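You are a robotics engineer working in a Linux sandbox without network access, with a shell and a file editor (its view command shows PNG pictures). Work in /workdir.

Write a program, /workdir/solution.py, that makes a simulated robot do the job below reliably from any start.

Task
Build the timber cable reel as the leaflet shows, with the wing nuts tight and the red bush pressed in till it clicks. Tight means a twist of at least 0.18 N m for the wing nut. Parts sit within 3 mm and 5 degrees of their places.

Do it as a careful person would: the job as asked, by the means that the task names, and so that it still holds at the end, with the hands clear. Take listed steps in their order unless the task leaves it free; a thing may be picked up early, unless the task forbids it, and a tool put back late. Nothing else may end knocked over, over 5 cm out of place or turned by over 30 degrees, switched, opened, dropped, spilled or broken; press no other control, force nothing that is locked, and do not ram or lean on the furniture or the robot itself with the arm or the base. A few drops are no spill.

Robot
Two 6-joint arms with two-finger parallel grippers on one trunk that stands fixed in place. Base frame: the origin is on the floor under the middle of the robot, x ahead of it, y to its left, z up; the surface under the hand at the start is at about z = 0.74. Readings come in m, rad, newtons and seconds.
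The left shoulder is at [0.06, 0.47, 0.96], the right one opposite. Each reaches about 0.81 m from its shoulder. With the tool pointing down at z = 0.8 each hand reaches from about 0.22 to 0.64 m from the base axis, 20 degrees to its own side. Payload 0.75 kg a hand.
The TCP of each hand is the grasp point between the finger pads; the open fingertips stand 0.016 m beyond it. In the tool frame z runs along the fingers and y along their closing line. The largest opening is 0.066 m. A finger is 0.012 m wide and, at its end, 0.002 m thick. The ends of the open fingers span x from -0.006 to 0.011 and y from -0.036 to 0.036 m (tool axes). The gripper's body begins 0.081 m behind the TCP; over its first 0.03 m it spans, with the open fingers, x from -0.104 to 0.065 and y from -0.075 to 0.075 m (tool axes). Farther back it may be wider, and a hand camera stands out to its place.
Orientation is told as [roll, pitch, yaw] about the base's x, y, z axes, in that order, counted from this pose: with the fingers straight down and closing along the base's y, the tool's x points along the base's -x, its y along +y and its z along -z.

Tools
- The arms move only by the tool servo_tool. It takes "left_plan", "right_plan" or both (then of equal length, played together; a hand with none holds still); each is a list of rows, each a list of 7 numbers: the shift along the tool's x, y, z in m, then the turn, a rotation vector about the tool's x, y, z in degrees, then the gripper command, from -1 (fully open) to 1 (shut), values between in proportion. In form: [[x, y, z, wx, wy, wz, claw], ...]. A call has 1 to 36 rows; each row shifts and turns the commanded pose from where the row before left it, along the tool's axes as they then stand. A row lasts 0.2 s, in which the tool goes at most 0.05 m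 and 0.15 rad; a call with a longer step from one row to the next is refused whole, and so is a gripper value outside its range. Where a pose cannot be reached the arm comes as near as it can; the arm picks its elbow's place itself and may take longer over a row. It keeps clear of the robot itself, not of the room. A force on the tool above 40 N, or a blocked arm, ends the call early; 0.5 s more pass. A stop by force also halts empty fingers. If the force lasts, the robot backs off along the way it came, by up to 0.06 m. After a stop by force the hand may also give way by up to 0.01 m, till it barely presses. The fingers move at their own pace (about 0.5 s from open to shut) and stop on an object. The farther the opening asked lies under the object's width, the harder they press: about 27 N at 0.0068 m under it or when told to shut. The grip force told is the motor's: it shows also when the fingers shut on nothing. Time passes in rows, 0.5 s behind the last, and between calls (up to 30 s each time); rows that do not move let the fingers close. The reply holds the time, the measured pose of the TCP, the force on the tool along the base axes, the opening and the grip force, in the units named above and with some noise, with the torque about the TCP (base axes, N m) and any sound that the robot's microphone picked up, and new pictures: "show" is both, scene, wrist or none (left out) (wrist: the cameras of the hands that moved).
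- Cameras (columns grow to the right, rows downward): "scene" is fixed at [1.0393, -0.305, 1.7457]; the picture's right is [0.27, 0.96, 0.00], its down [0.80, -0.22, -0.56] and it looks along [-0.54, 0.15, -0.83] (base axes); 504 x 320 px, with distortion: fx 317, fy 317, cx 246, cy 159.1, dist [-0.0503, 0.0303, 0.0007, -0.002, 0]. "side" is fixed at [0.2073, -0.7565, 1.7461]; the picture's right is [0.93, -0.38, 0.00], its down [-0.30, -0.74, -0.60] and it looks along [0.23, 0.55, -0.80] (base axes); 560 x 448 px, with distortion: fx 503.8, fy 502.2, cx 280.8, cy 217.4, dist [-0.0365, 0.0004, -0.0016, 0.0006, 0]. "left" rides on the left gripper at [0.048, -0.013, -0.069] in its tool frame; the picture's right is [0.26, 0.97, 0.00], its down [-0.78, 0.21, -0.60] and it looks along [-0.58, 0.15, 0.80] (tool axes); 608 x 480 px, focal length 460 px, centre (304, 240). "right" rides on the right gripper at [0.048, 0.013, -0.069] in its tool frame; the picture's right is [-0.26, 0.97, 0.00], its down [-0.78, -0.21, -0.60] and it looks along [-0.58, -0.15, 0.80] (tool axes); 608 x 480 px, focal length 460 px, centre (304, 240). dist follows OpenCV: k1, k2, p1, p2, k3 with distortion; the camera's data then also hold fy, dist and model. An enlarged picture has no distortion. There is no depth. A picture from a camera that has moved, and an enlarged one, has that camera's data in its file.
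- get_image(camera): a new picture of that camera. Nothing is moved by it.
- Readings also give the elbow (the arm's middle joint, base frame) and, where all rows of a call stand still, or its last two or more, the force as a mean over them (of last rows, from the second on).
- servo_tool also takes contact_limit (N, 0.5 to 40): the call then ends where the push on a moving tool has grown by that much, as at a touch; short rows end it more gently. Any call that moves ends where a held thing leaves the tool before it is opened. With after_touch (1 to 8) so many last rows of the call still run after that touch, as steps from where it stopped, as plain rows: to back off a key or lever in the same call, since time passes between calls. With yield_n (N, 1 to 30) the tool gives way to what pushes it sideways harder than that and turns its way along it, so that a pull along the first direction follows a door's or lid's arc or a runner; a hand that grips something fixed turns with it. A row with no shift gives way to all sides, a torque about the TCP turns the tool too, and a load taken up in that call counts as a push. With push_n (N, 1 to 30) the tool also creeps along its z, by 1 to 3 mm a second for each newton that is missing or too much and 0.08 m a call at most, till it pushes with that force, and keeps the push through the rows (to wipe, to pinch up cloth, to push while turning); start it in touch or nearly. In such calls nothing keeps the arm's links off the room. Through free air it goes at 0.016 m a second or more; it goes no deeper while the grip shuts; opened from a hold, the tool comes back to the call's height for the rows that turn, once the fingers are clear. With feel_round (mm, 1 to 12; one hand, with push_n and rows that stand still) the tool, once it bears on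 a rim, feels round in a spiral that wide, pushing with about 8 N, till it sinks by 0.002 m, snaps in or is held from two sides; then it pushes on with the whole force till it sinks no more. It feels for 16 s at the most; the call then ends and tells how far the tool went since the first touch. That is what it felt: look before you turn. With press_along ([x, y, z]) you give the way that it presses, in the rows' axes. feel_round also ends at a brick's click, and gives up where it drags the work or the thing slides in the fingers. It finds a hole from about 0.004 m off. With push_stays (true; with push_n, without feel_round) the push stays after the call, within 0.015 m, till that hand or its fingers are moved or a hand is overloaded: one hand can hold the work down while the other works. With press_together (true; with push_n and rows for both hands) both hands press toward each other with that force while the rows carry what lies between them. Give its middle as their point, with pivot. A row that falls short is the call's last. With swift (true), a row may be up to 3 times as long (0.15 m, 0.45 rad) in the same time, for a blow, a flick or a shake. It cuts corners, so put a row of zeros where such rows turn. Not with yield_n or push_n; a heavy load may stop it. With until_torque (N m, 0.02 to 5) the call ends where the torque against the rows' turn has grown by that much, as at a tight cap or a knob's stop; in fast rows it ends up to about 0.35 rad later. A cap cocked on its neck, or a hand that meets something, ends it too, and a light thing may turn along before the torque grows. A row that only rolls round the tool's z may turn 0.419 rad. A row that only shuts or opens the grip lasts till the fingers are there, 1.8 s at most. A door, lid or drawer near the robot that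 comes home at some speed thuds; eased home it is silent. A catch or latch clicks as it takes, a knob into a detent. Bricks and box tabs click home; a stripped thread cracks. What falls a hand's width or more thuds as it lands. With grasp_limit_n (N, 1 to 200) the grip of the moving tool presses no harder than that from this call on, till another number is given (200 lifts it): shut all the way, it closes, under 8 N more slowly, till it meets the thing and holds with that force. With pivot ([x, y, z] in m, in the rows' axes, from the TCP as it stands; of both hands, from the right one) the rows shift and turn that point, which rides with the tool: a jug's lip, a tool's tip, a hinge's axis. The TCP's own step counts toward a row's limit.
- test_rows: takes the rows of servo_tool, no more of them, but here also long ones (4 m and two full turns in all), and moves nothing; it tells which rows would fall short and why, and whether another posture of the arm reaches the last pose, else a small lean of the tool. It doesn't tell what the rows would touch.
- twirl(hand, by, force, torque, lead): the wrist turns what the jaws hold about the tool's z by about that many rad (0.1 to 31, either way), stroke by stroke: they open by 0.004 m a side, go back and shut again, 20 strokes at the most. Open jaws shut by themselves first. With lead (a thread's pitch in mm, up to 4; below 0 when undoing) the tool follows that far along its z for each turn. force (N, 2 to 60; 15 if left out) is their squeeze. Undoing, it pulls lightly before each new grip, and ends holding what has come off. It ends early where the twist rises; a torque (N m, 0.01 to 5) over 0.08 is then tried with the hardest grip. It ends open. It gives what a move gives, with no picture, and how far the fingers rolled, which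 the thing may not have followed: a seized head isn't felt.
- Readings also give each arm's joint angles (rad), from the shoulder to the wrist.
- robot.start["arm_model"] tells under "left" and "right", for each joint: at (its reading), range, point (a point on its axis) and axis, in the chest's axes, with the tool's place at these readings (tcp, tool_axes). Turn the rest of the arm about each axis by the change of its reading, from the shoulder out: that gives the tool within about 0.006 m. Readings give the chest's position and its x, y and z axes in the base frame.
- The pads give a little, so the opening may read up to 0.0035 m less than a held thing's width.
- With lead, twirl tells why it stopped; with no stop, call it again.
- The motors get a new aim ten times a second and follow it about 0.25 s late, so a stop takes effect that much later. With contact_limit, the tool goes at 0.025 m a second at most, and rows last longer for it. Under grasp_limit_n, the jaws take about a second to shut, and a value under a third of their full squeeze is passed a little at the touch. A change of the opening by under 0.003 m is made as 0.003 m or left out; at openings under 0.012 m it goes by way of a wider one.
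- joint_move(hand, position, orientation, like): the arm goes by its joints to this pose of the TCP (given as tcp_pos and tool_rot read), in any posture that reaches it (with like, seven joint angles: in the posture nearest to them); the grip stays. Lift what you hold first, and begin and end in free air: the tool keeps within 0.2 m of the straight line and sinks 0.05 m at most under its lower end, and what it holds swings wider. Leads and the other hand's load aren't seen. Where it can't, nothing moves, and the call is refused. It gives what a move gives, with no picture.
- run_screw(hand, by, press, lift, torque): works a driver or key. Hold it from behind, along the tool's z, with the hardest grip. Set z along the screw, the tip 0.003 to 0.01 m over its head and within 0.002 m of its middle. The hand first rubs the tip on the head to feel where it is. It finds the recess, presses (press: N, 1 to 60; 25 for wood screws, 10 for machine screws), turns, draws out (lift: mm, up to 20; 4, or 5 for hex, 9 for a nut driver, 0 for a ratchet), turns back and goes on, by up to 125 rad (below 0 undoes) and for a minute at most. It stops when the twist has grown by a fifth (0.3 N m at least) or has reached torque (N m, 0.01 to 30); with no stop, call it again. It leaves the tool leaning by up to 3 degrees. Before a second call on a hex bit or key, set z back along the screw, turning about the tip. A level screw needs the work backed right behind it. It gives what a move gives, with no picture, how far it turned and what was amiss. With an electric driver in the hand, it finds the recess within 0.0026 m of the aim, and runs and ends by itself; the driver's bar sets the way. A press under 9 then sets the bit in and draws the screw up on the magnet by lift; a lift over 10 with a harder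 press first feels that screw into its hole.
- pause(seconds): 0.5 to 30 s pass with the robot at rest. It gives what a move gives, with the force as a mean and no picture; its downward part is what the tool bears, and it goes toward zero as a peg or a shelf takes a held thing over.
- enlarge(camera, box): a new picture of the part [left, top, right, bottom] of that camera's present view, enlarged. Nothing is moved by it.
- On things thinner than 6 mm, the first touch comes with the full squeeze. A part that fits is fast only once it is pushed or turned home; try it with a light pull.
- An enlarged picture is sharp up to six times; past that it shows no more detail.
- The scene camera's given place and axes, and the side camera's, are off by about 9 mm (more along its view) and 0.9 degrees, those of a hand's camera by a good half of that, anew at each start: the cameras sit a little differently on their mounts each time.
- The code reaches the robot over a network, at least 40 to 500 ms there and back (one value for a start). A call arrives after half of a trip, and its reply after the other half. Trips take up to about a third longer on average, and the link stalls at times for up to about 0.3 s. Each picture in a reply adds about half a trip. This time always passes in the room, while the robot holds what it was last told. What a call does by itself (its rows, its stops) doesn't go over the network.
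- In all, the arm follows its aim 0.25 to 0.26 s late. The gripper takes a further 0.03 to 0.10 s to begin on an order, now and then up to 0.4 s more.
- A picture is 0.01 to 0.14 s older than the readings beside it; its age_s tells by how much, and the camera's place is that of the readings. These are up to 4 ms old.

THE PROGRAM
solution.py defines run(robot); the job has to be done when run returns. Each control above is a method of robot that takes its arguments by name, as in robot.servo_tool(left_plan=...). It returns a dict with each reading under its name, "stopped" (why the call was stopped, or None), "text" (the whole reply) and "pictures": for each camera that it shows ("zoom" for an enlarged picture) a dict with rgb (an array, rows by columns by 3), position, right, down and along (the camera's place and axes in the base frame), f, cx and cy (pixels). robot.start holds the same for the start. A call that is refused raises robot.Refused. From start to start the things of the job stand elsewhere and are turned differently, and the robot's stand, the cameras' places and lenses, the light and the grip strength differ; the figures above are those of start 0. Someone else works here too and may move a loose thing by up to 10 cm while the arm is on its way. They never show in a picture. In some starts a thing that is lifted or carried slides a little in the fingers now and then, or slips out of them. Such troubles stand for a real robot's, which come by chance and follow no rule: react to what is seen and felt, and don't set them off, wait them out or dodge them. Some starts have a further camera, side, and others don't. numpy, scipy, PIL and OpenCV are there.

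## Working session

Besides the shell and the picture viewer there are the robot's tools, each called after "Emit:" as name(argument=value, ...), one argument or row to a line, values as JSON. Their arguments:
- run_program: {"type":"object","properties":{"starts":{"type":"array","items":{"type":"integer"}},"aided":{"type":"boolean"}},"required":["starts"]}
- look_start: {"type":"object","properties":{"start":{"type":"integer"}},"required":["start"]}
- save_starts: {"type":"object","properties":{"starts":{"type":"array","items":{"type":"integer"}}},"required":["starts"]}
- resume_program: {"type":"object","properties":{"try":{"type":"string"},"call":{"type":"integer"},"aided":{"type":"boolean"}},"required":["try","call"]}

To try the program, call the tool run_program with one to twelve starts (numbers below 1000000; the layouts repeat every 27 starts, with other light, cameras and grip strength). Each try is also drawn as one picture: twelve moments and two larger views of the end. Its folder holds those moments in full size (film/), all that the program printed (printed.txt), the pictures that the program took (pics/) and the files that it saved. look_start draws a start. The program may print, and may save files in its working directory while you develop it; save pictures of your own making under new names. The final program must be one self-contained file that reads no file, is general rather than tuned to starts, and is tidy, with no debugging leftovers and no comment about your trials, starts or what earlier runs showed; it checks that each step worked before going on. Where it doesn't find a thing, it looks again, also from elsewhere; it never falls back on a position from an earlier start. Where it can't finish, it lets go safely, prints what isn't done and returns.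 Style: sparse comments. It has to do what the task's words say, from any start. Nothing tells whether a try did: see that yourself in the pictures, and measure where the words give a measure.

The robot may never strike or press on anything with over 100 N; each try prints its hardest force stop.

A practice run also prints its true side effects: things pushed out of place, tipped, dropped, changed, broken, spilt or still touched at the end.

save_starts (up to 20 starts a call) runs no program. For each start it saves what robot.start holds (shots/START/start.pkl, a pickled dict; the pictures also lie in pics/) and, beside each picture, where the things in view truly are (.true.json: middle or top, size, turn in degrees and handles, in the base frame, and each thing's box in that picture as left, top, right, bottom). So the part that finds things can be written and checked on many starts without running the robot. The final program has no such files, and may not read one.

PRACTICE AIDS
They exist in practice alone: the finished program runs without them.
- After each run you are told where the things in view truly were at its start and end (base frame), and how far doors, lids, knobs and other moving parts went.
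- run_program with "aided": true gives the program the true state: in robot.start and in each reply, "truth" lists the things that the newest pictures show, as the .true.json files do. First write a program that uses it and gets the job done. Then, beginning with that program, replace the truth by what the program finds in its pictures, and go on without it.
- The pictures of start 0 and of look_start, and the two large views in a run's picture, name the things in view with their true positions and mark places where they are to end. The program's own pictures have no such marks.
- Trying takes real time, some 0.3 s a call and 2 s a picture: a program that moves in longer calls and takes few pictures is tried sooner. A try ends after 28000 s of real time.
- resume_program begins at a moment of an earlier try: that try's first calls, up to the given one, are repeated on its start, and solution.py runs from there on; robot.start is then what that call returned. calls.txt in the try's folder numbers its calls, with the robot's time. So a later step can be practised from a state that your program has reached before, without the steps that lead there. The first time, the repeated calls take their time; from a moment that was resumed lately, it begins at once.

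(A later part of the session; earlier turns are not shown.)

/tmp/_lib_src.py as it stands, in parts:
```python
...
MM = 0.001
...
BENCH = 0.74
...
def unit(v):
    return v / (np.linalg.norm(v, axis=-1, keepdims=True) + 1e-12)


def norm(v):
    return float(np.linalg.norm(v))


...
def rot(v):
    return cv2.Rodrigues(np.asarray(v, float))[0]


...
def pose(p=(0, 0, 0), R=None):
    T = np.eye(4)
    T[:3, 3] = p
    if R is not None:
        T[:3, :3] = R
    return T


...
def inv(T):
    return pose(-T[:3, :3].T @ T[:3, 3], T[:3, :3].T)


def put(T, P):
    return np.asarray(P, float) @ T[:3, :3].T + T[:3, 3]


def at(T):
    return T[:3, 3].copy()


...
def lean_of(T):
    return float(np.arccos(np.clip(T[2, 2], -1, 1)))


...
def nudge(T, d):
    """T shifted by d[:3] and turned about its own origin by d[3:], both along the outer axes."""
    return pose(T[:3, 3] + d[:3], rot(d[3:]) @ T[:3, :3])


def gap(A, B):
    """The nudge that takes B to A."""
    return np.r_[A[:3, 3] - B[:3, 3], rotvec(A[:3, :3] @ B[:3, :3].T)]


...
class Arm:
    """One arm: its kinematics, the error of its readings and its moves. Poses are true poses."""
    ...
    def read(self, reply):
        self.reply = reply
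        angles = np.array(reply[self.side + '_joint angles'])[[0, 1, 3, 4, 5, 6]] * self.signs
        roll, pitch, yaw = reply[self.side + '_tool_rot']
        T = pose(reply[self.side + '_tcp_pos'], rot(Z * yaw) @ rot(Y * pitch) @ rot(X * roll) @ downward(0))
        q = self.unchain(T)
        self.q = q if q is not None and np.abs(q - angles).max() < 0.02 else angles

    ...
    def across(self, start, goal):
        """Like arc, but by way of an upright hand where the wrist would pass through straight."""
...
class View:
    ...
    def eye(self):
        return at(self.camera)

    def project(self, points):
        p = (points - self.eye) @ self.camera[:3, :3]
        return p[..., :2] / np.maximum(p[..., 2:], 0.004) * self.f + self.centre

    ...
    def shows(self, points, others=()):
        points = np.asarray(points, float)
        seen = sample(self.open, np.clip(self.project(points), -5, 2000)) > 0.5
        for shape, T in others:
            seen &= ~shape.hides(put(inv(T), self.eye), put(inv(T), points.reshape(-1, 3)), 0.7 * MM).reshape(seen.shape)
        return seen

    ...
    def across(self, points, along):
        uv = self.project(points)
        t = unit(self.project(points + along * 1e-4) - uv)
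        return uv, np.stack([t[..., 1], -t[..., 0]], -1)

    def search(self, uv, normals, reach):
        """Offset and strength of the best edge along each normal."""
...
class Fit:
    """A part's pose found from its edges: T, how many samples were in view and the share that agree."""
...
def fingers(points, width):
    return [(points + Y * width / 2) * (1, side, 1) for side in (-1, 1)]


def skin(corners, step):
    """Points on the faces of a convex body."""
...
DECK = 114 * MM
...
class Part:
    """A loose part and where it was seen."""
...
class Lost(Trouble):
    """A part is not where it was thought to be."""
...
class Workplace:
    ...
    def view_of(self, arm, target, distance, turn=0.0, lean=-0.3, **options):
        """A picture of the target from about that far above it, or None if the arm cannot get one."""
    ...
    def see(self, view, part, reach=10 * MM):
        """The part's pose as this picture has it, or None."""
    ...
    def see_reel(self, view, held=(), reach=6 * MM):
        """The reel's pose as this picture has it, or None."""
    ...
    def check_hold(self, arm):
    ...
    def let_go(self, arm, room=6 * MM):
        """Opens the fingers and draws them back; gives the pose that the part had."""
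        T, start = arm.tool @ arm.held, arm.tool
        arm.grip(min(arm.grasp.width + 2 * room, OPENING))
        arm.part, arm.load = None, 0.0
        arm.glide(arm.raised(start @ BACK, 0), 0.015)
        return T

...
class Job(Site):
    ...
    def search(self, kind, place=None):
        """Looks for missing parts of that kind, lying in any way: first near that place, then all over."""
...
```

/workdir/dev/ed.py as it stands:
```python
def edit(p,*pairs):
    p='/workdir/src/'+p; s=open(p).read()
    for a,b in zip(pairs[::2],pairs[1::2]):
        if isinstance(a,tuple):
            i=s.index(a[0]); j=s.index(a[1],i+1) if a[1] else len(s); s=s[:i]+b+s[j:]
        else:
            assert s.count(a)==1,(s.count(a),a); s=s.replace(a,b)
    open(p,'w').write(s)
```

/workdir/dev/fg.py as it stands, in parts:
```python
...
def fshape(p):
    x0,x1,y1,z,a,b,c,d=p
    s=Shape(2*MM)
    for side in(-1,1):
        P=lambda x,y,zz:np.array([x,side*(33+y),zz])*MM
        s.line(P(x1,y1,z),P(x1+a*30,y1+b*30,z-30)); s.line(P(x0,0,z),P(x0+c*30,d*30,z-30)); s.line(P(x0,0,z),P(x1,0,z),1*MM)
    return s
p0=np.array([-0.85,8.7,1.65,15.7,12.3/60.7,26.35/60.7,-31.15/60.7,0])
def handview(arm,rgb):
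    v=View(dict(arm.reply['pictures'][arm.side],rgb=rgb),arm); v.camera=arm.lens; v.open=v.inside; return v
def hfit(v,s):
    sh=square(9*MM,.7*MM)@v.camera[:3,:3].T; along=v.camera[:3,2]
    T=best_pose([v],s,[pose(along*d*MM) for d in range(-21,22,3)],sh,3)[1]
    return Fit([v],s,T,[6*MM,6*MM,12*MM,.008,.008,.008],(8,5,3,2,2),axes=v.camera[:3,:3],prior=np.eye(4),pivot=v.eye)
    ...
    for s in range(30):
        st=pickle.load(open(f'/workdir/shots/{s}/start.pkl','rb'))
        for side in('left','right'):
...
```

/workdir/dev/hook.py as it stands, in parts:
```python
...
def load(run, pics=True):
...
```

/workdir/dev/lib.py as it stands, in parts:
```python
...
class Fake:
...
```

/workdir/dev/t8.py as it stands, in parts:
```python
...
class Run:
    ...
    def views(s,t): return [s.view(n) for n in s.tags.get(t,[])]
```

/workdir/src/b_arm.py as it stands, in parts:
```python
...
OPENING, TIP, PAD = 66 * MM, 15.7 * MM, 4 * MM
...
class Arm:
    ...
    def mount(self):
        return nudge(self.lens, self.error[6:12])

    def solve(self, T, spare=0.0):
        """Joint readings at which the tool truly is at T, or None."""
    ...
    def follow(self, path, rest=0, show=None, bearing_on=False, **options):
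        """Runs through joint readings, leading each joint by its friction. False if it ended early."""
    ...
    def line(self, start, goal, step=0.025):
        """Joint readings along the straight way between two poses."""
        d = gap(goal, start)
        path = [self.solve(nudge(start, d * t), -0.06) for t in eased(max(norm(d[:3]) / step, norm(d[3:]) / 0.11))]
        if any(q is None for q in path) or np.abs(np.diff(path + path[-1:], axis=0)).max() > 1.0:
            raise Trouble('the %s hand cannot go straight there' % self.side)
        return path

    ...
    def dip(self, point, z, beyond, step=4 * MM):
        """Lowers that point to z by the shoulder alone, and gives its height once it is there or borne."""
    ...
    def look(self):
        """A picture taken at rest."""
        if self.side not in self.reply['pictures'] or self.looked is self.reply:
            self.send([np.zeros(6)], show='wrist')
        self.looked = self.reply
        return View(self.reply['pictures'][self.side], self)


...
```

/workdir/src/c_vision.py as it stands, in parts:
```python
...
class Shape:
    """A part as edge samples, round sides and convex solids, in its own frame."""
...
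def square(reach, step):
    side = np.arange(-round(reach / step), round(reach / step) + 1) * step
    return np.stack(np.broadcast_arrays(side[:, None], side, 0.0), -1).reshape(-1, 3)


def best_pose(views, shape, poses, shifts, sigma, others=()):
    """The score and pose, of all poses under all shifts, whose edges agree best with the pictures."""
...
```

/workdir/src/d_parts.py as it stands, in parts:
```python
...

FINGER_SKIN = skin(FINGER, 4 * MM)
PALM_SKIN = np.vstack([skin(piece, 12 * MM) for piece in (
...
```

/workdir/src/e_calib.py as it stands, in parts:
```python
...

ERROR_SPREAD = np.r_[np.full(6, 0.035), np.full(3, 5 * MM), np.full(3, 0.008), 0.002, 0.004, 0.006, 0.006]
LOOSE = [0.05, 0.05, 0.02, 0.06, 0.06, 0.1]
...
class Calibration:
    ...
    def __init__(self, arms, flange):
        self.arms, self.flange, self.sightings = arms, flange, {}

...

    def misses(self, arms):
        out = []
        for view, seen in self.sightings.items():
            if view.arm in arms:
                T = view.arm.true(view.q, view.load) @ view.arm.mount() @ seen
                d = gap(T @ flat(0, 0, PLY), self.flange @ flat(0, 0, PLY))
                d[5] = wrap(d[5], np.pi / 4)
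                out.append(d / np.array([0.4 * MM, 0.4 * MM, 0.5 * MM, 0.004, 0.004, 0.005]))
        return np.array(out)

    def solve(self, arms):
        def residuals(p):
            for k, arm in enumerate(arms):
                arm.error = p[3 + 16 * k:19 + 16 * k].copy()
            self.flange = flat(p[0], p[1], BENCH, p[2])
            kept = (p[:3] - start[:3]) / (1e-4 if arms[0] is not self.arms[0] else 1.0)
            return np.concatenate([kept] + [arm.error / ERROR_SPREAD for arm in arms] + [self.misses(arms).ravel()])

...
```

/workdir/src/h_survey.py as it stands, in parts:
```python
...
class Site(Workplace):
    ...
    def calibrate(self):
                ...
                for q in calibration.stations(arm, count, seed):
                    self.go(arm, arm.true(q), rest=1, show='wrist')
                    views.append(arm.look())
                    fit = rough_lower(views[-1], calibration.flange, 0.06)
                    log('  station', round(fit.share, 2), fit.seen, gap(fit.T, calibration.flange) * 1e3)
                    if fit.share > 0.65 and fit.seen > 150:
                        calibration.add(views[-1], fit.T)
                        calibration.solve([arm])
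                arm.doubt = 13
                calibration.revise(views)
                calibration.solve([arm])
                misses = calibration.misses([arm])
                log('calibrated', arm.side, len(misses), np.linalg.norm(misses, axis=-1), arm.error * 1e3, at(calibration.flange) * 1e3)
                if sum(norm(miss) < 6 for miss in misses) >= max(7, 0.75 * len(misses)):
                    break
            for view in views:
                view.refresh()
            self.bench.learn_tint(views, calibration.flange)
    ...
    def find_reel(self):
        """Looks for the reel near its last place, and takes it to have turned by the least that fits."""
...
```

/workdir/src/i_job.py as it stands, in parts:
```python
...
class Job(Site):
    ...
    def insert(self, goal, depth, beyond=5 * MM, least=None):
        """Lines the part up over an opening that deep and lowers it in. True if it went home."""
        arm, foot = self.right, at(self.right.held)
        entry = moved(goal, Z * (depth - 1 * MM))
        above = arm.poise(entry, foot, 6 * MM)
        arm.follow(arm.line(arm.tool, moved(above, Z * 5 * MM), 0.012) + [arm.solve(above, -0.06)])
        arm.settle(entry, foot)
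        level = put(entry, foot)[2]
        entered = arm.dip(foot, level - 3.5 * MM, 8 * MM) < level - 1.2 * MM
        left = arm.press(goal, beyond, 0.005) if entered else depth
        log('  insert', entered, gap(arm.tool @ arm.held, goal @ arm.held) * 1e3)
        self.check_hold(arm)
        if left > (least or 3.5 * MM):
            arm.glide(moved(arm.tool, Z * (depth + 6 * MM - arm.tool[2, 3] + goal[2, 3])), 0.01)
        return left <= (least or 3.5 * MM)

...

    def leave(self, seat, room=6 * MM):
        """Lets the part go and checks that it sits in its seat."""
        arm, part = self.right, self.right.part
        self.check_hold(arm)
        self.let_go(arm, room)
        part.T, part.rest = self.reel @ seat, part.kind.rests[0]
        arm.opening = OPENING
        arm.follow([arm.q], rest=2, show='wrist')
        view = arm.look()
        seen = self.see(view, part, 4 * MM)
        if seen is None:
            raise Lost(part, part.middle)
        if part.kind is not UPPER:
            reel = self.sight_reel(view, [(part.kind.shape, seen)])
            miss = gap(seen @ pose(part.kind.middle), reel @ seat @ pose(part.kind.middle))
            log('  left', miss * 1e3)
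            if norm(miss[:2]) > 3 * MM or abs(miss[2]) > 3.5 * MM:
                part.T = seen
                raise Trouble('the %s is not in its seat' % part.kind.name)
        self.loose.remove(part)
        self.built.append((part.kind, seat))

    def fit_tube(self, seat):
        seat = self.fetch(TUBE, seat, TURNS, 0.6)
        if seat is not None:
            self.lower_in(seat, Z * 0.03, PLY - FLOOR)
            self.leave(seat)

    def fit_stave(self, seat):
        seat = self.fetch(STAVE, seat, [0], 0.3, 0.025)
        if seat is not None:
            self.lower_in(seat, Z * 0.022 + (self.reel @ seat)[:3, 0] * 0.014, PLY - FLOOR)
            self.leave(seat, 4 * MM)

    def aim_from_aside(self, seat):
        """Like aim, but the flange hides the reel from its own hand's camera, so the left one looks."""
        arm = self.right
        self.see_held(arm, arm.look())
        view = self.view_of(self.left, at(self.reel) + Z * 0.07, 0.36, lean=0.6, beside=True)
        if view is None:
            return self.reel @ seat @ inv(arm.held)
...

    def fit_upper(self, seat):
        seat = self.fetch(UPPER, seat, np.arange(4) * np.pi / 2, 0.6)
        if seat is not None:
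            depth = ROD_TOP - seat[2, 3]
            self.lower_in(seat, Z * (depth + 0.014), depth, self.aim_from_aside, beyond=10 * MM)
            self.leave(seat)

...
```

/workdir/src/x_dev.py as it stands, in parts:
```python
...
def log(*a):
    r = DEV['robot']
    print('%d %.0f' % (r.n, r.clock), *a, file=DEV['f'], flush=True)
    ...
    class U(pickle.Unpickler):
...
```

View /workdir/v/a.png

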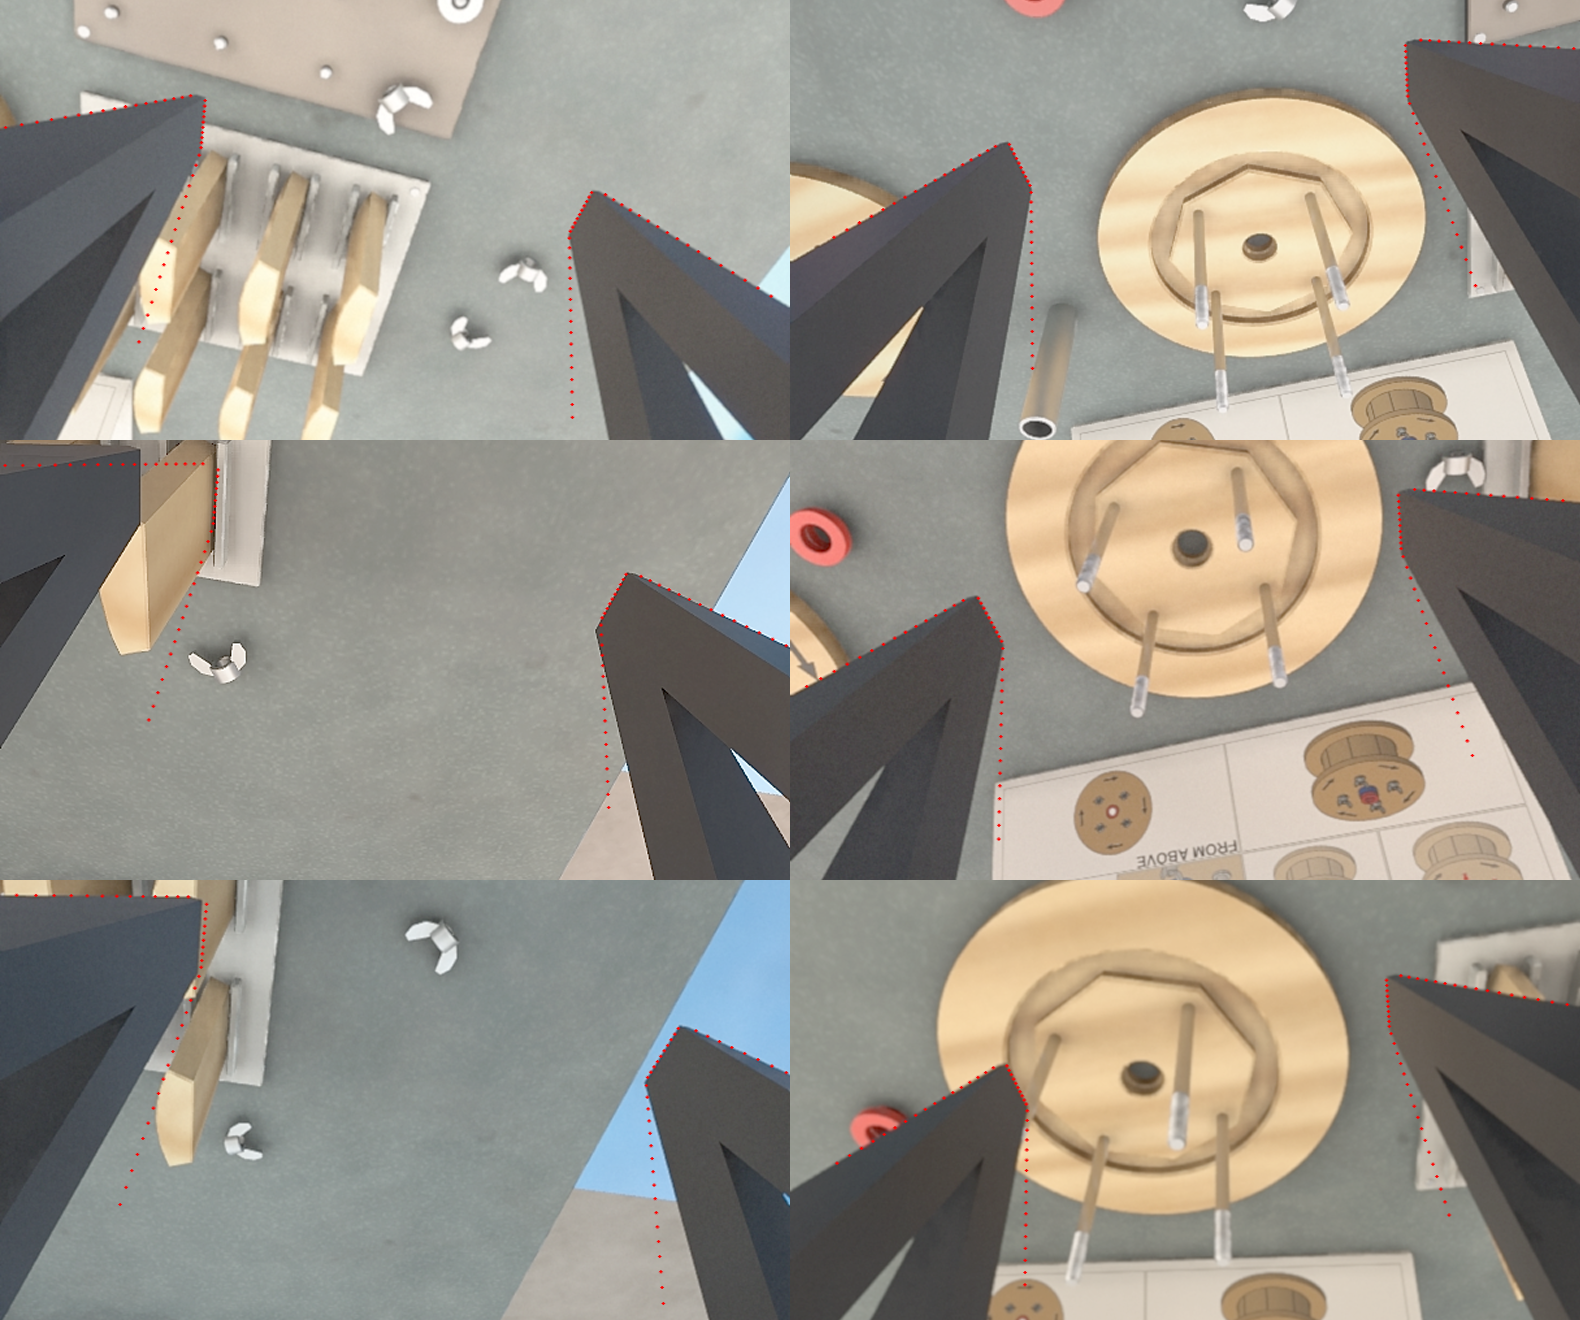

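```bash
cd /workdir/dev; cat > fg2.py <<'E'
from fg import *
V=[]
for s in range(30):
    st=pickle.load(open(f'/workdir/shots/{s}/start.pkl','rb'))
    for side in('left','right'):
        arm=Arm(Fake(st),side); v=handview(arm,st['pictures'][side]['rgb']); f=hfit(v,fshape(p0))
        if f.share>.6: V.append([v,f.T])
def score(p,upd=False):
    S=fshape(p); o=[]
    for e in V:
        v,T=e; f=Fit([v],S,T,[6*MM,6*MM,12*MM,.008,.008,.008],(3,2),axes=v.camera[:3,:3],prior=np.eye(4),pivot=v.eye); o.append(f.share)
        if upd: e[1]=f.T
    return np.mean(o)
p=p0.copy()
for c in np.arange(-.5,-.1,.03): p[6]=c; print(round(c,2),round(score(p),3),end='; ')
p[6]=max(np.arange(-.5,-.1,.03),key=lambda c:score(np.r_[p[:6],c,0])); score(p,True)
# joint least squares on found edge points
def pts(p,S0):
    return fshape(p)
for it in range(3):
    S=fshape(p); obs=[]
    for v,T in V:
        uv,nrm=v.across(put(T,S.points),S.along@T[:3,:3].T); off,st=v.search(uv,nrm,3); ok=(st>.25)&v.shows(put(T,S.points)); obs.append((uv+off[:,None]*nrm,nrm,ok))
    free=[0,1,2,4,5,6]
    n=len(S.points)
    def P(p):
        x0,x1,y1,z,a,b,c,d=p; x0_,x1_,y1_,z_,a_,b_,c_,d_=pk; out=[]
        for side in(-1,1):
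            Q=lambda x,y,zz:np.array([x,side*(33+y),zz])*MM
            for (A,B,m) in((Q(x1,y1,z),Q(x1+a*30,y1+b*30,z-30),ms[0]),(Q(x0,0,z),Q(x0+c*30,d*30,z-30),ms[1]),(Q(x0,0,z),Q(x1,0,z),ms[2])):
                out.append(A+(B-A)*((np.arange(m)+.5)/m)[:,None])
        return np.vstack(out)
    pk=p.copy(); ms=[int(norm(np.array([p[4],p[5],1])*30)/2)+1,int(norm(np.array([p[6],p[7],1])*30)/2)+1,int(p[1]-p[0])+1]
    def res(x):
        q=p.copy(); q[free]=x[:6]; Q=P(q); r=[(x[:2].mean()-4)*10*np.ones(1)]
        for k,((v,T),(f,nrm,ok)) in enumerate(zip(V,obs)):
            d=x[6+6*k:12+6*k]; U=nudge(T@pose(v.eye),d)@pose(-v.eye); g=gap(U@pose(v.eye),pose(v.eye))
            r+=[((v.project(put(U,Q))-f)*nrm).sum(1)*ok/.5, g[:3]@v.camera[:3,:3]/np.array([3.5,3.5,9])/MM, g[3:]/.008]
        return np.concatenate(r)
    s=least_squares(res,np.r_[p[free],np.zeros(6*len(V))],x_scale=np.r_[[1,1,1,.01,.01,.01],np.tile([1e-3]*6,len(V))],loss='soft_l1',max_nfev=6)
    p[free]=s.x[:6]
    for k,e in enumerate(V): e[1]=nudge(e[1]@pose(e[0].eye),s.x[6+6*k:12+6*k])@pose(-e[0].eye)
    G=np.array([np.r_[gap(T@pose(v.eye),pose(v.eye))] for v,T in V])*1e3
    print('\n',p.round(3).tolist(),round(score(p),3),np.median(np.abs(s.fun[s.fun!=0])),G.mean(0),G.std(0))
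E
time python3 fg2.py
```

```text
-0.5 0.666; -0.47 0.671; -0.44 0.679; -0.41 0.676; -0.38 0.68; -0.35 0.697; -0.32 0.708; -0.29 0.726; -0.26 0.766; -0.23 0.832; -0.2 0.772; -0.17 0.73; -0.14 0.75; -0.11 0.758; 
 [-1.265, 9.251, -0.773, 15.7, 0.224, 0.365, -0.2, 0.0] 0.845 0.2648580220853952 [-0.48 -0.14  1.68 -0.03  0.47  0.54] [3.69 2.93 5.07 9.68 6.83 8.19]

 [-1.17, 9.161, 0.067, 15.7, 0.253, 0.282, -0.176, 0.0] 0.896 0.2840303023385785 [-1.09  0.06  2.02  1.77  2.56  1.51] [ 3.48  3.41  5.1  23.42  9.49  8.28]

 [-1.136, 9.122, 0.613, 15.7, 0.264, 0.247, -0.165, 0.0] 0.919 0.2930638183805737 [-1.33  0.07  2.18  1.89  2.86  1.46] [ 3.42  3.92  5.17 29.72 10.59 10.86]
real	0m44.030s
user	0m48.114s
sys	0m0.856s
```

```bash
cd /workdir/dev; python3 - <<'E'
s=open('fg2.py').read()
s=s.replace("r+=[((v.project(put(U,Q))-f)*nrm).sum(1)*ok/.5,","e=((v.project(put(U,Q))-f)*nrm).sum(1)*ok/.5; r+=[.35*e/(1+e*e/4)**.25,").replace(",loss='soft_l1'","").replace("range(3):\n    S=","range(5):\n    S=").replace("free=[0,1,2,4,5,6]","free=[0,1,7,4,5,6]")
open('fg2.py','w').write(s)
E
time python3 fg2.py | tail -9
```

```text
 [-0.949, 8.946, 1.65, 15.7, 0.21, 0.406, -0.275, 0.043] 0.88 0.10584375739084752 [-0.93 -0.16  1.57 -0.33  0.16  0.76] [3.96 3.06 5.1  4.06 4.39 5.33]

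 [-0.985, 8.979, 1.65, 15.7, 0.206, 0.419, -0.329, 0.082] 0.982 0.08951016680838265 [-0.97 -0.17  1.6  -0.28  0.13  0.74] [4.02 3.16 5.11 3.31 4.37 5.08]

 [-0.992, 8.986, 1.65, 15.7, 0.206, 0.421, -0.338, 0.088] 0.988 0.0881586722602894 [-0.97 -0.21  1.6  -0.53  0.12  0.57] [4.02 3.18 5.12 3.42 4.32 5.07]

 [-0.993, 8.987, 1.65, 15.7, 0.205, 0.424, -0.339, 0.089] 0.988 0.08493338938046077 [-0.97 -0.21  1.59 -0.53  0.12  0.55] [4.02 3.17 5.13 3.56 4.32 4.99]

 [-0.993, 8.987, 1.65, 15.7, 0.205, 0.424, -0.338, 0.089] 0.988 0.08531244623801694 [-0.97 -0.21  1.59 -0.53  0.12  0.56] [4.02 3.17 5.13 3.55 4.3  4.98]
real	1m22.822s
user	1m29.853s
sys	0m0.944s
```

```bash
cd /workdir/dev; cat > e2.py <<'E'
from ed import edit
edit('b_arm.py',"        return nudge(self.lens, self.error[6:12])","        return self.lens @ pose(self.error[6:9], rot(self.error[9:12]))")
edit('c_vision.py',"FINGER_SKIN = skin(","""def finger_edges():
    \"\"\"The outline of the open fingers' ends, as their own camera sees it.\"\"\"
    shape = Shape(2 * MM)
    ends = np.array([(9, 1.65, 15.7), (15.15, 14.4, -14.3), (-1, 0, 15.7), (-11.15, 2.67, -14.3), (9, 0, 15.7)]) * MM
    for points in fingers(ends, OPENING):
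        shape.line(points[0], points[1]).line(points[2], points[3]).line(points[2], points[4], 1 * MM)
    return shape, np.vstack(fingers(ends[[2, 4]], OPENING))


FINGER_EDGES, FINGER_TIPS = finger_edges()
FINGER_SKIN = skin(""")
edit('e_calib.py',
"np.full(3, 5 * MM), np.full(3, 0.008)","3.5 * MM, 3.5 * MM, 9 * MM, np.full(3, 0.008)",
"self.arms, self.flange, self.sightings = arms, flange, {}","self.arms, self.flange, self.sightings, self.tips = arms, flange, {}, {}",
"    def misses(self, arms):",'''    def add_fingers(self, views):
        """Notes in which directions the camera has its own open fingertips."""
        view, arm = copy.copy(views[0]), views[0].arm
        view.soft, view.grains = np.median([view.soft for view in views], axis=0), {}
        view.camera, view.open, axes = arm.lens, view.inside, arm.lens[:3, :3]
        ranges = [pose(axes[:, 2] * d * MM) for d in range(-30, 31, 3)]
        T = best_pose([view], FINGER_EDGES, ranges, square(13 * MM, 0.7 * MM) @ axes.T, 3)[1]
        fit = Fit([view], FINGER_EDGES, T, ERROR_SPREAD[6:12], (8, 5, 3, 2), axes=axes, prior=np.eye(4), pivot=view.eye)
        log('  fingers', round(fit.share, 2), fit.seen, at(inv(arm.lens) @ inv(fit.T) @ arm.lens) * 1e3)
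        if fit.share > 0.7:
            self.tips[arm] = unit(put(inv(arm.lens) @ fit.T, FINGER_TIPS))

    def misses(self, arms):''',
"""            return np.concatenate([kept] + [arm""","""            tips = [(unit(put(inv(arm.mount()), FINGER_TIPS)) - self.tips[arm]).ravel() / 0.002 for arm in self.tips]
            return np.concatenate([kept] + tips + [arm""")
edit('h_survey.py',"""                arm.doubt = 13
""","""                calibration.add_fingers(views)
                calibration.solve([arm])
                arm.doubt = 13
""")
edit('i_job.py',
("        entered = arm.dip(","        left = arm.press"),"        entered = arm.dip(foot, level - 5 * MM, 8 * MM) < level - 2.5 * MM\n",
("    def leave(self","    def fit_tube"),'''    def leave(self, seat, room=6 * MM):
        """Lets the part go and checks that it sits in its seat."""
        arm, part = self.right, self.right.part
        self.check_hold(arm)
        self.let_go(arm, room)
        self.loose.remove(part)
        self.built.append((part.kind, seat))
        arm.opening = OPENING
        arm.follow([arm.q], rest=2, show='wrist')
        self.confirm(self.built[-1], arm.look())

    def sits(self, view, entry):
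        """Whether this picture shows the built part in its seat."""
        kind, seat = entry
        reel = self.see_reel(view)
        if reel is None or kind is UPPER:
            return reel is not None and lean_of(reel) < 0.03 and abs(reel[2, 3] - BENCH) < 3.5 * MM
        built, self.built = self.built, [other for other in self.built if other is not entry]
        seen = self.see(view, Part(kind, reel @ seat, kind.rests[0]), 2 * MM)
        self.built = built
        if seen is None:
            return False
        miss = gap(seen @ pose(kind.middle), reel @ seat @ pose(kind.middle))
        log('  sits', kind.name, miss * 1e3)
        return norm(miss[:2]) < 3 * MM and abs(miss[2]) < 3.5 * MM

    def confirm(self, entry, view):
        """Checks a built part in that picture, and if need be from other sides."""
        kind, seat = entry
        if self.sits(view, entry):
            return
        for turn in (0, 1.2, -1.2):
            view = self.view_of(self.right, put(self.reel @ seat, kind.middle), 0.22, turn)
            if view and self.sits(view, entry):
                return
        self.find_reel()
        self.built = [other for other in self.built if other is not entry]
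        raise Lost(Part(kind, self.reel @ seat, kind.rests[0]), at(self.reel @ seat))

    def inspect(self, kinds):
        """Checks that the built parts of those kinds are all still in their seats."""
        self.find_reel()
        view = self.view_of(self.right, at(self.reel) + Z * DECK, 0.26) or self.right.look()
        for entry in list(self.built):
            if entry[0] in kinds:
                self.confirm(entry, view)

''',
"""    def fit_upper(self, seat):
""","""    def fit_upper(self, seat):
        self.inspect([TUBE, STAVE])
""")
E
python3 e2.py; cd ..; ./mk.sh src/x_dev.py
```

```text
Traceback (most recent call last):
  File "/workdir/dev/e2.py", line 3, in <module>
    edit('c_vision.py',"FINGER_SKIN = skin(","""def finger_edges():
    ~~~~^^^^^^^^^^^^^^^^^^^^^^^^^^^^^^^^^^^^^^^^^^^^^^^^^^^^^^^^^^^
        \"\"\"The outline of the open fingers' ends, as their own camera sees it.\"\"\"
        ^^^^^^^^^^^^^^^^^^^^^^^^^^^^^^^^^^^^^^^^^^^^^^^^^^^^^^^^^^^^^^^^^^^^^^^^^^^^^^^
    ...<7 lines>...
    FINGER_EDGES, FINGER_TIPS = finger_edges()
    ^^^^^^^^^^^^^^^^^^^^^^^^^^^^^^^^^^^^^^^^^^
    FINGER_SKIN = skin(""")
    ^^^^^^^^^^^^^^^^^^^^^^^
  File "/workdir/dev/ed.py", line 7, in edit
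    assert s.count(a)==1,(s.count(a),a); s=s.replace(a,b)
           ^^^^^^^^^^^^^
AssertionError: (0, 'FINGER_SKIN = skin(')
```

Emit:
run_program(
  starts=[22,25,0],
  aided=true,
)

```text
start 22: the program ran to its end; ended at 1249 s after 627 calls; force stops 0; side effects: none; picture: runs/014_start22/film.png
truly, at the start (base frame, m): lower flange middle [0.496, -0.094, 0.803], turned 96.0 degrees; spindle tube middle [0.611, -0.276, 0.797], turned -66.0 degrees; upper flange middle [0.403, -0.486, 0.756], turned 87.0 degrees; stave middle [0.485, 0.107, 0.796], turned -90.0 degrees; stave middle [0.485, 0.159, 0.796], turned -90.0 degrees; stave middle [0.485, 0.211, 0.796], turned -90.0 degrees; stave middle [0.485, 0.263, 0.796], turned -90.0 degrees; stave middle [0.58, 0.107, 0.796], turned -90.0 degrees; stave middle [0.58, 0.159, 0.796], turned -90.0 degrees; stave middle [0.58, 0.211, 0.796], turned -90.0 degrees; stave middle [0.58, 0.263, 0.796], turned -90.0 degrees; thick washer middle [0.325, 0.095, 0.758], turned -90.0 degrees; thick washer middle [0.325, 0.155, 0.758], turned -90.0 degrees; thick washer middle [0.325, 0.215, 0.758], turned -90.0 degrees; thick washer middle [0.325, 0.275, 0.758], turned -90.0 degrees; wing nut middle [0.505, 0.384, 0.748], turned 53.0 degrees
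truly, at the end (base frame, m): lower flange middle [0.405, -0.179, 0.803], turned 87.0 degrees; spindle tube middle [0.404, -0.178, 0.804], turned -69.0 degrees; upper flange middle [0.405, -0.179, 0.854], turned 86.0 degrees; stave middle [0.373, -0.243, 0.797], turned -116.0 degrees; stave middle [0.437, -0.114, 0.797], turned 64.0 degrees; stave middle [0.34, -0.146, 0.797], turned 154.0 degrees; stave middle [0.473, -0.155, 0.797], turned 19.0 degrees; stave middle [0.382, -0.11, 0.797], turned 108.0 degrees; stave middle [0.337, -0.203, 0.797], turned -161.0 degrees; thick washer middle [0.442, -0.221, 0.856], turned -86.0 degrees; thick washer middle [0.447, -0.142, 0.856], turned -86.0 degrees; thick washer middle [0.368, -0.137, 0.856], turned -60.0 degrees; thick washer middle [0.363, -0.216, 0.856], turned -118.0 degrees; wing nut middle [0.505, 0.384, 0.748], turned 53.0 degrees; wing nut middle [0.358, -0.094, 0.864], turned -29.0 degrees; wing nut middle [0.673, 0.286, 0.748], turned -159.0 degrees
the fingers do not get round the stave
the reel was lost from sight
the wing nut was lost from sight
the wing nut was lost from sight
the wing nut was lost from sight
the wing nut was lost from sight
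built 14 calls 627 pics 131 cpu 109 clock 1248.7

start 25: the program ran to its end; ended at 1668 s after 782 calls; force stops 0; side effects: none; picture: runs/014_start25/film.png
truly, at the start (base frame, m): lower flange middle [0.505, 0.029, 0.803], turned -90.0 degrees; spindle tube middle [0.517, -0.128, 0.797], turned -77.0 degrees; upper flange middle [0.448, -0.378, 0.756], turned -26.0 degrees; stave middle [0.485, 0.207, 0.796], turned -90.0 degrees; stave middle [0.485, 0.259, 0.796], turned -90.0 degrees; stave middle [0.485, 0.311, 0.796], turned -90.0 degrees; stave middle [0.485, 0.363, 0.796], turned -90.0 degrees; stave middle [0.58, 0.207, 0.796], turned -90.0 degrees; stave middle [0.58, 0.259, 0.796], turned -90.0 degrees; stave middle [0.58, 0.311, 0.796], turned -90.0 degrees; stave middle [0.58, 0.363, 0.796], turned -90.0 degrees; thick washer middle [0.325, 0.195, 0.758], turned -90.0 degrees; thick washer middle [0.325, 0.255, 0.758], turned -90.0 degrees; thick washer middle [0.325, 0.315, 0.758], turned -90.0 degrees; thick washer middle [0.325, 0.375, 0.758], turned -90.0 degrees; wing nut middle [0.455, 0.454, 0.748], turned 59.0 degrees
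truly, at the end (base frame, m): lower flange middle [0.375, -0.121, 0.803], turned -90.0 degrees; spindle tube middle [0.375, -0.121, 0.804], turned -76.0 degrees; upper flange middle [0.375, -0.121, 0.854], turned 0.0 degrees; stave middle [0.404, -0.187, 0.797], turned -67.0 degrees; stave middle [0.442, -0.148, 0.797], turned -22.0 degrees; stave middle [0.348, -0.188, 0.797], turned -112.0 degrees; stave middle [0.349, -0.054, 0.797], turned 112.0 degrees; stave middle [0.442, -0.094, 0.797], turned 23.0 degrees; stave middle [0.404, -0.054, 0.797], turned 67.0 degrees; stave middle [0.308, -0.094, 0.797], turned 158.0 degrees; stave middle [0.309, -0.149, 0.797], turned -157.0 degrees; thick washer middle [0.415, -0.16, 0.856], turned -96.0 degrees; thick washer middle [0.415, -0.081, 0.856], turned -97.0 degrees; thick washer middle [0.335, -0.082, 0.856], turned -99.0 degrees; thick washer middle [0.336, -0.16, 0.856], turned -95.0 degrees; wing nut middle [0.455, 0.454, 0.748], turned 59.0 degrees
the stave does not go in
the wing nut was lost from sight
the wing nut was lost from sight
the wing nut was lost from sight
the wing nut was lost from sight
the wing nut was lost from sight
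built 14 calls 782 pics 188 cpu 291 clock 1667.6

start 0: the program ran to its end; ended at 1168 s after 578 calls; force stops 0; side effects: reel nut1 is still touched; picture: runs/014_start0/film.png
truly, at the start (base frame, m): lower flange middle [0.445, -0.088, 0.803], turned -9.0 degrees; spindle tube middle [0.594, -0.295, 0.797], turned -57.0 degrees; upper flange middle [0.575, -0.482, 0.756], turned -167.0 degrees; stave middle [0.485, 0.107, 0.796], turned -90.0 degrees; stave middle [0.485, 0.159, 0.796], turned -90.0 degrees; stave middle [0.485, 0.211, 0.796], turned -90.0 degrees; stave middle [0.485, 0.263, 0.796], turned -90.0 degrees; stave middle [0.58, 0.107, 0.796], turned -90.0 degrees; stave middle [0.58, 0.159, 0.796], turned -90.0 degrees; stave middle [0.58, 0.211, 0.796], turned -90.0 degrees; stave middle [0.58, 0.263, 0.796], turned -90.0 degrees; thick washer middle [0.325, 0.095, 0.758], turned -90.0 degrees; thick washer middle [0.325, 0.155, 0.758], turned -90.0 degrees; thick washer middle [0.325, 0.215, 0.758], turned -90.0 degrees; thick washer middle [0.325, 0.275, 0.758], turned -90.0 degrees; wing nut middle [0.301, 0.355, 0.748], turned 60.0 degrees
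truly, at the end (base frame, m): lower flange middle [0.404, -0.176, 0.803], turned 1.0 degrees; spindle tube middle [0.404, -0.176, 0.804], turned -57.0 degrees; upper flange middle [0.404, -0.176, 0.854], turned -179.0 degrees; stave middle [0.377, -0.243, 0.797], turned -112.0 degrees; stave middle [0.433, -0.242, 0.797], turned -66.0 degrees; stave middle [0.47, -0.147, 0.797], turned 24.0 degrees; stave middle [0.376, -0.11, 0.797], turned 113.0 degrees; stave middle [0.471, -0.203, 0.797], turned -21.0 degrees; stave middle [0.431, -0.109, 0.797], turned 68.0 degrees; stave middle [0.337, -0.149, 0.797], turned 159.0 degrees; stave middle [0.338, -0.205, 0.797], turned -156.0 degrees; thick washer middle [0.444, -0.215, 0.856], turned -68.0 degrees; thick washer middle [0.443, -0.136, 0.856], turned -71.0 degrees; thick washer middle [0.364, -0.138, 0.856], turned -91.0 degrees; thick washer middle [0.365, -0.216, 0.856], turned -101.0 degrees; wing nut middle [0.301, 0.355, 0.748], turned 60.0 degrees
the stave was lost from sight
the upper flange was lost from sight
e 1952, in work
    while self.step():
          ~~~~~~~~~^^
  File "solution.py", line 2030, in stepped
    return step()
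  File "solution.py", line 1915, in step
    fit(self.next_seat(kind))
    ~~~^^^^^^^^^^^^^^^^^^^^^^
  File "solution.py", line 1872, in fit_nut
    raise SystemExit
SystemExit

built 14 calls 578 pics 115 cpu 64 clock 1168.2
```

```bash
cd /workdir/dev; grep -ln "FINGER_SKIN = skin" ../src/*; sed -i "/^edit('b_arm.py'/d; s/edit('c_vision.py',\"FINGER_SKIN/edit('d_parts.py',\"FINGER_SKIN/" e2.py; python3 e2.py && echo ok; cd ..; for s in 22 25 0; do echo "== $s"; grep -B5 "TROUBLE" runs/014_start$s/dbg.txt | grep -v "found\|supported" | cut -c1-140 | head -42; done
```

```text
../src/d_parts.py
ok
== 22
150 354 shift stave [('right', inf), ('left', np.float64(2.0))]
150 354 pick left stave [582.6 100.5 746. ] tilt 15 q [-0.6  1.1  0.5  0.1  1.3  2.4]
152 366   see stave 1.0 44 [ 2.9  6.6  1.1  1.6  2.2 18.5]
155 369   settle 2 [ 0.1  0.4 -2.2 -3.1 -3.  -6.6] 2.2
160 374   settle 4 [-0.5  0.7 -7.5 -1.3 -9.  -4.8] 7.6
160 374 TROUBLE Trouble('the fingers do not get round the stave')
--
441 857   settle 3 [ 1.3  1.4  0.4 -2.  -5.5  1.3] -0.4
443 859   touch 3.0 [-0.1 -2.1  1.  -7.   1.3  6. ]
444 861   grip 21.3 33.1 [-0.1 -2.1  1.  -7.   1.3  6. ]
446 865   held [0.64, 0.64, 0.8, 0.52, 0.64] 56 [ -2.8  -0.1   2.3   0.1 -19.8  -0. ]
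446 865   reel 0.15 148 [ 4.8 -6.9  1.4  0.1  0.1 -6.6]
446 865 TROUBLE Moved('the reel was lost from sight')
--
598 1125   touch 3.0 [ -3.4  -4.4   6.9 -18.6  -2.1  -6.5]
600 1127 === step 14 cpu 62 pics 116
600 1127 fetch wing nut 0.1
600 1127 pick right wing nut [ 352.5 -106.4  854. ] tilt 0 q [ 0.9  0.5  1.5  0.1  1.2 -0.1]
602 1136   see wing nut 0.23 125 [ 11.3   3.6  -3.9   0.7   0.1 -17.9]
602 1136 TROUBLE Lost('the wing nut was lost from sight')
--
618 1211 === step 14 cpu 98 pics 126
618 1211 fetch wing nut inf
618 1211 shift wing nut [('left', np.float64(3.38)), ('left', np.float64(2.82))]
618 1211 pick left wing nut [465.  317.3 748. ] tilt 45 q [ 0.   0.7  1.9 -1.2  0.9  2.4]
619 1219   see wing nut 0.5 143 [ -1.1   1.9  -4.6  11.9 -31.7  30.9]
619 1219 TROUBLE Lost('the wing nut was lost from sight')
--
622 1226 === step 14 cpu 103 pics 128
622 1226 fetch wing nut inf
622 1226 shift wing nut [('left', np.float64(3.38)), ('left', np.float64(2.82))]
622 1226 pick left wing nut [463.2 315.5 748. ] tilt 45 q [ 0.   0.7  1.9 -1.2  0.9  2.4]
623 1234   see wing nut 0.39 142 [ -2.9   8.4  -1.4  26.1  46.5 -19.8]
623 1234 TROUBLE Lost('the wing nut was lost from sight')
--
626 1240 === step 14 cpu 108 pics 130
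626 1240 fetch wing nut inf
626 1240 shift wing nut [('left', np.float64(3.38)), ('left', np.float64(2.82))]
626 1240 pick left wing nut [463.8 315.1 748. ] tilt 45 q [ 0.   0.7  1.9 -1.2  0.9  2.4]
627 1249   see wing nut 0.41 143 [ -2.2   8.2  -0.8 -17.  -16.2  69.7]
627 1249 TROUBLE Lost('the wing nut was lost from sight')
== 25
471 858   settle 1 [ 0.7  0.2 -0.  -2.4 -0.6  2. ] 5.2
474 860   dip 8.0 4.7
474 860   insert False [ 1.6  2.5  9.2  9.3 -5.1 -3.9]
476 863   held [0.78, 0.78, 0.78, 0.77, 0.75] 142 [  0.3   0.1  -0.8  -0.2 -13.3   0.9]
476 863   reel 1.0 38 [ 0.4 -0.2  0.3  1.1 -1.7 -1.1]
476 863 TROUBLE Trouble('the stave does not go in')
--
705 1232 === step 14 cpu 61 pics 127
705 1232 fetch wing nut inf
705 1232 shift wing nut [('right', np.float64(4.15)), ('right', np.float64(1.57))]
705 1232 pick right wing nut [ 537.6 -546.3  748. ] tilt 45 q [ 0.2  0.9  1.5 -0.9  1.2  2.3]
706 1239   see wing nut 0.47 143 [  3.5  -1.6  -1.4 -83.6  -4.   39. ]
706 1239 TROUBLE Lost('the wing nut was lost from sight')
--
724 1337 === step 14 cpu 116 pics 142
724 1337 fetch wing nut inf
724 1337 shift wing nut [('right', np.float64(2.15)), ('right', np.float64(1.57))]
724 1337 pick right wing nut [ 541.8 -546.7  748. ] tilt 45 q [ 0.2  0.9  1.5 -0.9  1.2  2.3]
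725 1344   see wing nut 0.44 145 [ -0.8   0.   -0.9 -14.5  63.9 -76.4]
725 1344 TROUBLE Lost('the wing nut was lost from sight')
--
743 1442 === step 14 cpu 172 pics 157
743 1442 fetch wing nut inf
743 1442 shift wing nut [('right', np.float64(2.15)), ('right', np.float64(1.57))]
743 1442 pick right wing nut [ 541.9 -547.1  748. ] tilt 45 q [ 0.2  0.9  1.5 -0.9  1.2  2.3]
744 1449   see wing nut 0.44 149 [ -0.7  -0.5  -1.1 -13.5  36.7 -29.3]
744 1449 TROUBLE Lost('the wing nut was lost from sight')
--
762 1550 === step 14 cpu 230 pics 172
762 1550 fetch wing nut inf
762 1550 shift wing nut [('right', np.float64(2.15)), ('right', np.float64(1.57))]
762 1550 pick right wing nut [ 541.8 -546.7  748. ] tilt 45 q [ 0.2  0.9  1.5 -0.9  1.1  2.3]
763 1557   see wing nut 0.42 146 [ -0.5  -2.4  -2.  -61.4  52.9 -26.7]
763 1557 TROUBLE Lost('the wing nut was lost from sight')
--
781 1660 === step 14 cpu 290 pics 187
781 1660 fetch wing nut inf
781 1660 shift wing nut [('right', np.float64(2.15)), ('right', np.float64(1.57))]
781 1660 pick right wing nut [ 541.7 -546.6  748. ] tilt 45 q [ 0.2  0.9  1.5 -0.9  1.2  2.3]
782 1668   see wing nut 0.43 145 [ -0.3  -2.1  -1.7 -81.5  25.7  -7.3]
782 1668 TROUBLE Lost('the wing nut was lost from sight')
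== 0
195 444   settle 3 [ 0.9  0.  -0.1  4.8  0.9  3.6] 0.1
196 445   settle 0 [ 1.2 -0.2  0.4  2.5  3.9  1.4] -0.3
197 446   grip 15.2 27.0 [-1.2  0.2 -0.3 -2.5 -3.9 -1.4]
198 447 set left [316. -12. 740.] q [-1.   0.6  1.4 -0.2  0.8 -2.5]
199 449   width 0.0
199 449 TROUBLE Lost('the stave was lost from sight')
--
371 788   see upper flange 0.96 179 [ 0.7 -0.6 -0.4 -1.  -3.4  0.2]
375 792   settle 3 [-0.2 -0.4  0.   1.4 -4.7 -2.8] -0.0
377 794   settle 1 [ 0.9  0.7  1.1  4.6 -7.7  1. ] -1.1
378 795   grip 39.4 26.9 [-0.8 -0.6 -1.1 -4.6  7.7 -1. ]
380 799   width 0.0
380 799 TROUBLE Lost('the upper flange was lost from sight')
```

```bash
cd /workdir; python3 - <<'E'
import cv2,numpy as np
fs=['014_start22/snaps/0602_see','014_start22/snaps/0619_see','014_start22/snaps/0627_see','014_start25/snaps/0706_see','014_start25/snaps/0744_see']
import glob
fs+=[sorted(glob.glob('runs/014_start0/snaps/*see.jpg'))[-1][5:-4]]
ims=[cv2.imread('runs/'+f+'.jpg')[0:430,250:770] for f in fs]
cv2.imwrite('v/a.png',np.vstack([np.hstack(ims[:3]),np.hstack(ims[3:])]))
E
sed -n '/^5[5-9][0-9] /p' runs/014_start22/dbg.txt | tail -22 | cut -c1-150; tail -42 runs/014_start0/dbg.txt | head -22| cut -c1-150
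```

```text
569 1074   touch 3.0 [-0.1  1.4  0.6  5.1  0.4  6.2]
570 1076   grip 22.5 32.7 [-0.1  1.4  0.6  5.1  0.4  6.2]
573 1086   held [0.68, 0.82, 0.73, 0.92, 0.7] 59 [-1.6 -0.1  1.7  4.1 -2.2 -0. ]
573 1086   reel 0.81 74 [ 0.2 -0.1  0.2  3.1  1.1  0.6]
575 1088   settle 1 [ 0.4 -0.4 -0.  -4.  -3.2 -1.2] 7.9
577 1090   dip 4.0 -0.5
578 1091   insert True [ 0.8 -1.2  0.  -2.4 -4.9  3.3]
581 1095   see washer 0.85 70 [-0.1 -1.5 -1.6 -1.3 -0.2 -0. ]
581 1095   reel 0.84 90 [-0.5 -0.2  0.2  3.2 -1.   0.2]
581 1095   left [ 0.6 -0.8 -0.4 -4.5  0.8 -0.2]
581 1095 === step 14 cpu 61 pics 114
581 1095 fetch wing nut inf
581 1095 shift wing nut [('left', np.float64(3.52)), ('left', np.float64(2.75))]
581 1095 pick left wing nut [344.8 367.5 748. ] tilt 60 q [-0.   0.6  2.  -0.5  1.  -0.5]
583 1103   see wing nut 0.89 140 [  1.5   1.9  -8.5 -10.7 -13.8 -23.8]
587 1107   settle 3 [ 1.3 -0.5  1.   4.8 -4.3  1.7] -1.1
590 1110   settle 2 [-1.1 -0.8 -0.4 -5.5 -0.2 -7.5] 0.5
591 1112   grip 32.3 33.3 [1.  0.8 0.5 5.5 0.2 7.5]
592 1113 set left [ 356. -102.  854.] q [-0.8  1.   0.9 -1.2  1.2  1.7]
593 1119   held [0.27, 0.36, 0.51, 0.35, 0.48] 98 [-13.    0.3  11.9  -3.6  46.2  12.9]
596 1123   settle 2 [  4.2   4.6  -3.2   7.4 -12.5   5.2] 3.1
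598 1125   touch 3.0 [ -3.4  -4.4   6.9 -18.6  -2.1  -6.5]
542 1109   reel 0.88 52 [ 0.7 -0.1  0.8  2.4  1.6 -4.4]
543 1111   settle 0 [ 0.3  0.2 -0.  -7.6  6.2  9.6] 7.1
544 1112   dip 0.0 -1.1
545 1113   insert True [-0.3 -0.4 -0.5 -1.9  4.6 -0.2]
548 1118   see washer 0.78 70 [ 1.  -0.7 -1.8  1.9 -0.2 -0. ]
548 1118   reel 0.83 72 [ 0.3  0.7  0.3 -1.6 -5.4 23.8]
548 1118   left [ -0.1  -0.   -0.6   3.5   5.3 -23.7]
548 1118 === step 14 cpu 63 pics 112
548 1118 fetch wing nut inf
548 1118 shift wing nut [('left', np.float64(3.7)), ('left', np.float64(2.9))]
548 1118 pick left wing nut [370.8 286.9 756. ] tilt 60 q [-0.8  0.7  1.7  0.4  1.1  0.6]
550 1126   see wing nut 0.81 134 [-3.2  1.4 -2.2 14.1 35.8 -2.5]
554 1130   settle 3 [ 0.6  0.4 -0.4  3.7  1.5  2.5] 0.4
556 1132   settle 1 [-0.7  0.5  0.4 -1.7  4.1  3.4] -0.4
557 1134   grip 32.6 26.9 [ 0.6 -0.5 -0.4  1.7 -4.1 -3.4]
558 1135 set left [356. -88. 854.] q [-0.8  0.9  1.  -1.1  1.1  1.8]
559 1140   held [0.4, 0.57, 0.58, 0.49, 0.43] 107 [  0.8  -0.3   3.1   5.8 -45.9 -16. ]
562 1144   settle 2 [ 0.3 -0.3  1.3 -3.2 -3.1  7.5] -1.3
565 1147   touch 7.0 [ 0.6 -0.5 -0.1 -2.4  8.7  4.4]
567 1150 === step 14 cpu 64 pics 114
567 1150 fetch wing nut 0.09
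567 1150 pick right wing nut [356.5 -88.6 854. ] tilt 0 q [ 0.9  0.5  1.4  0.   1.2 -0.2]
```

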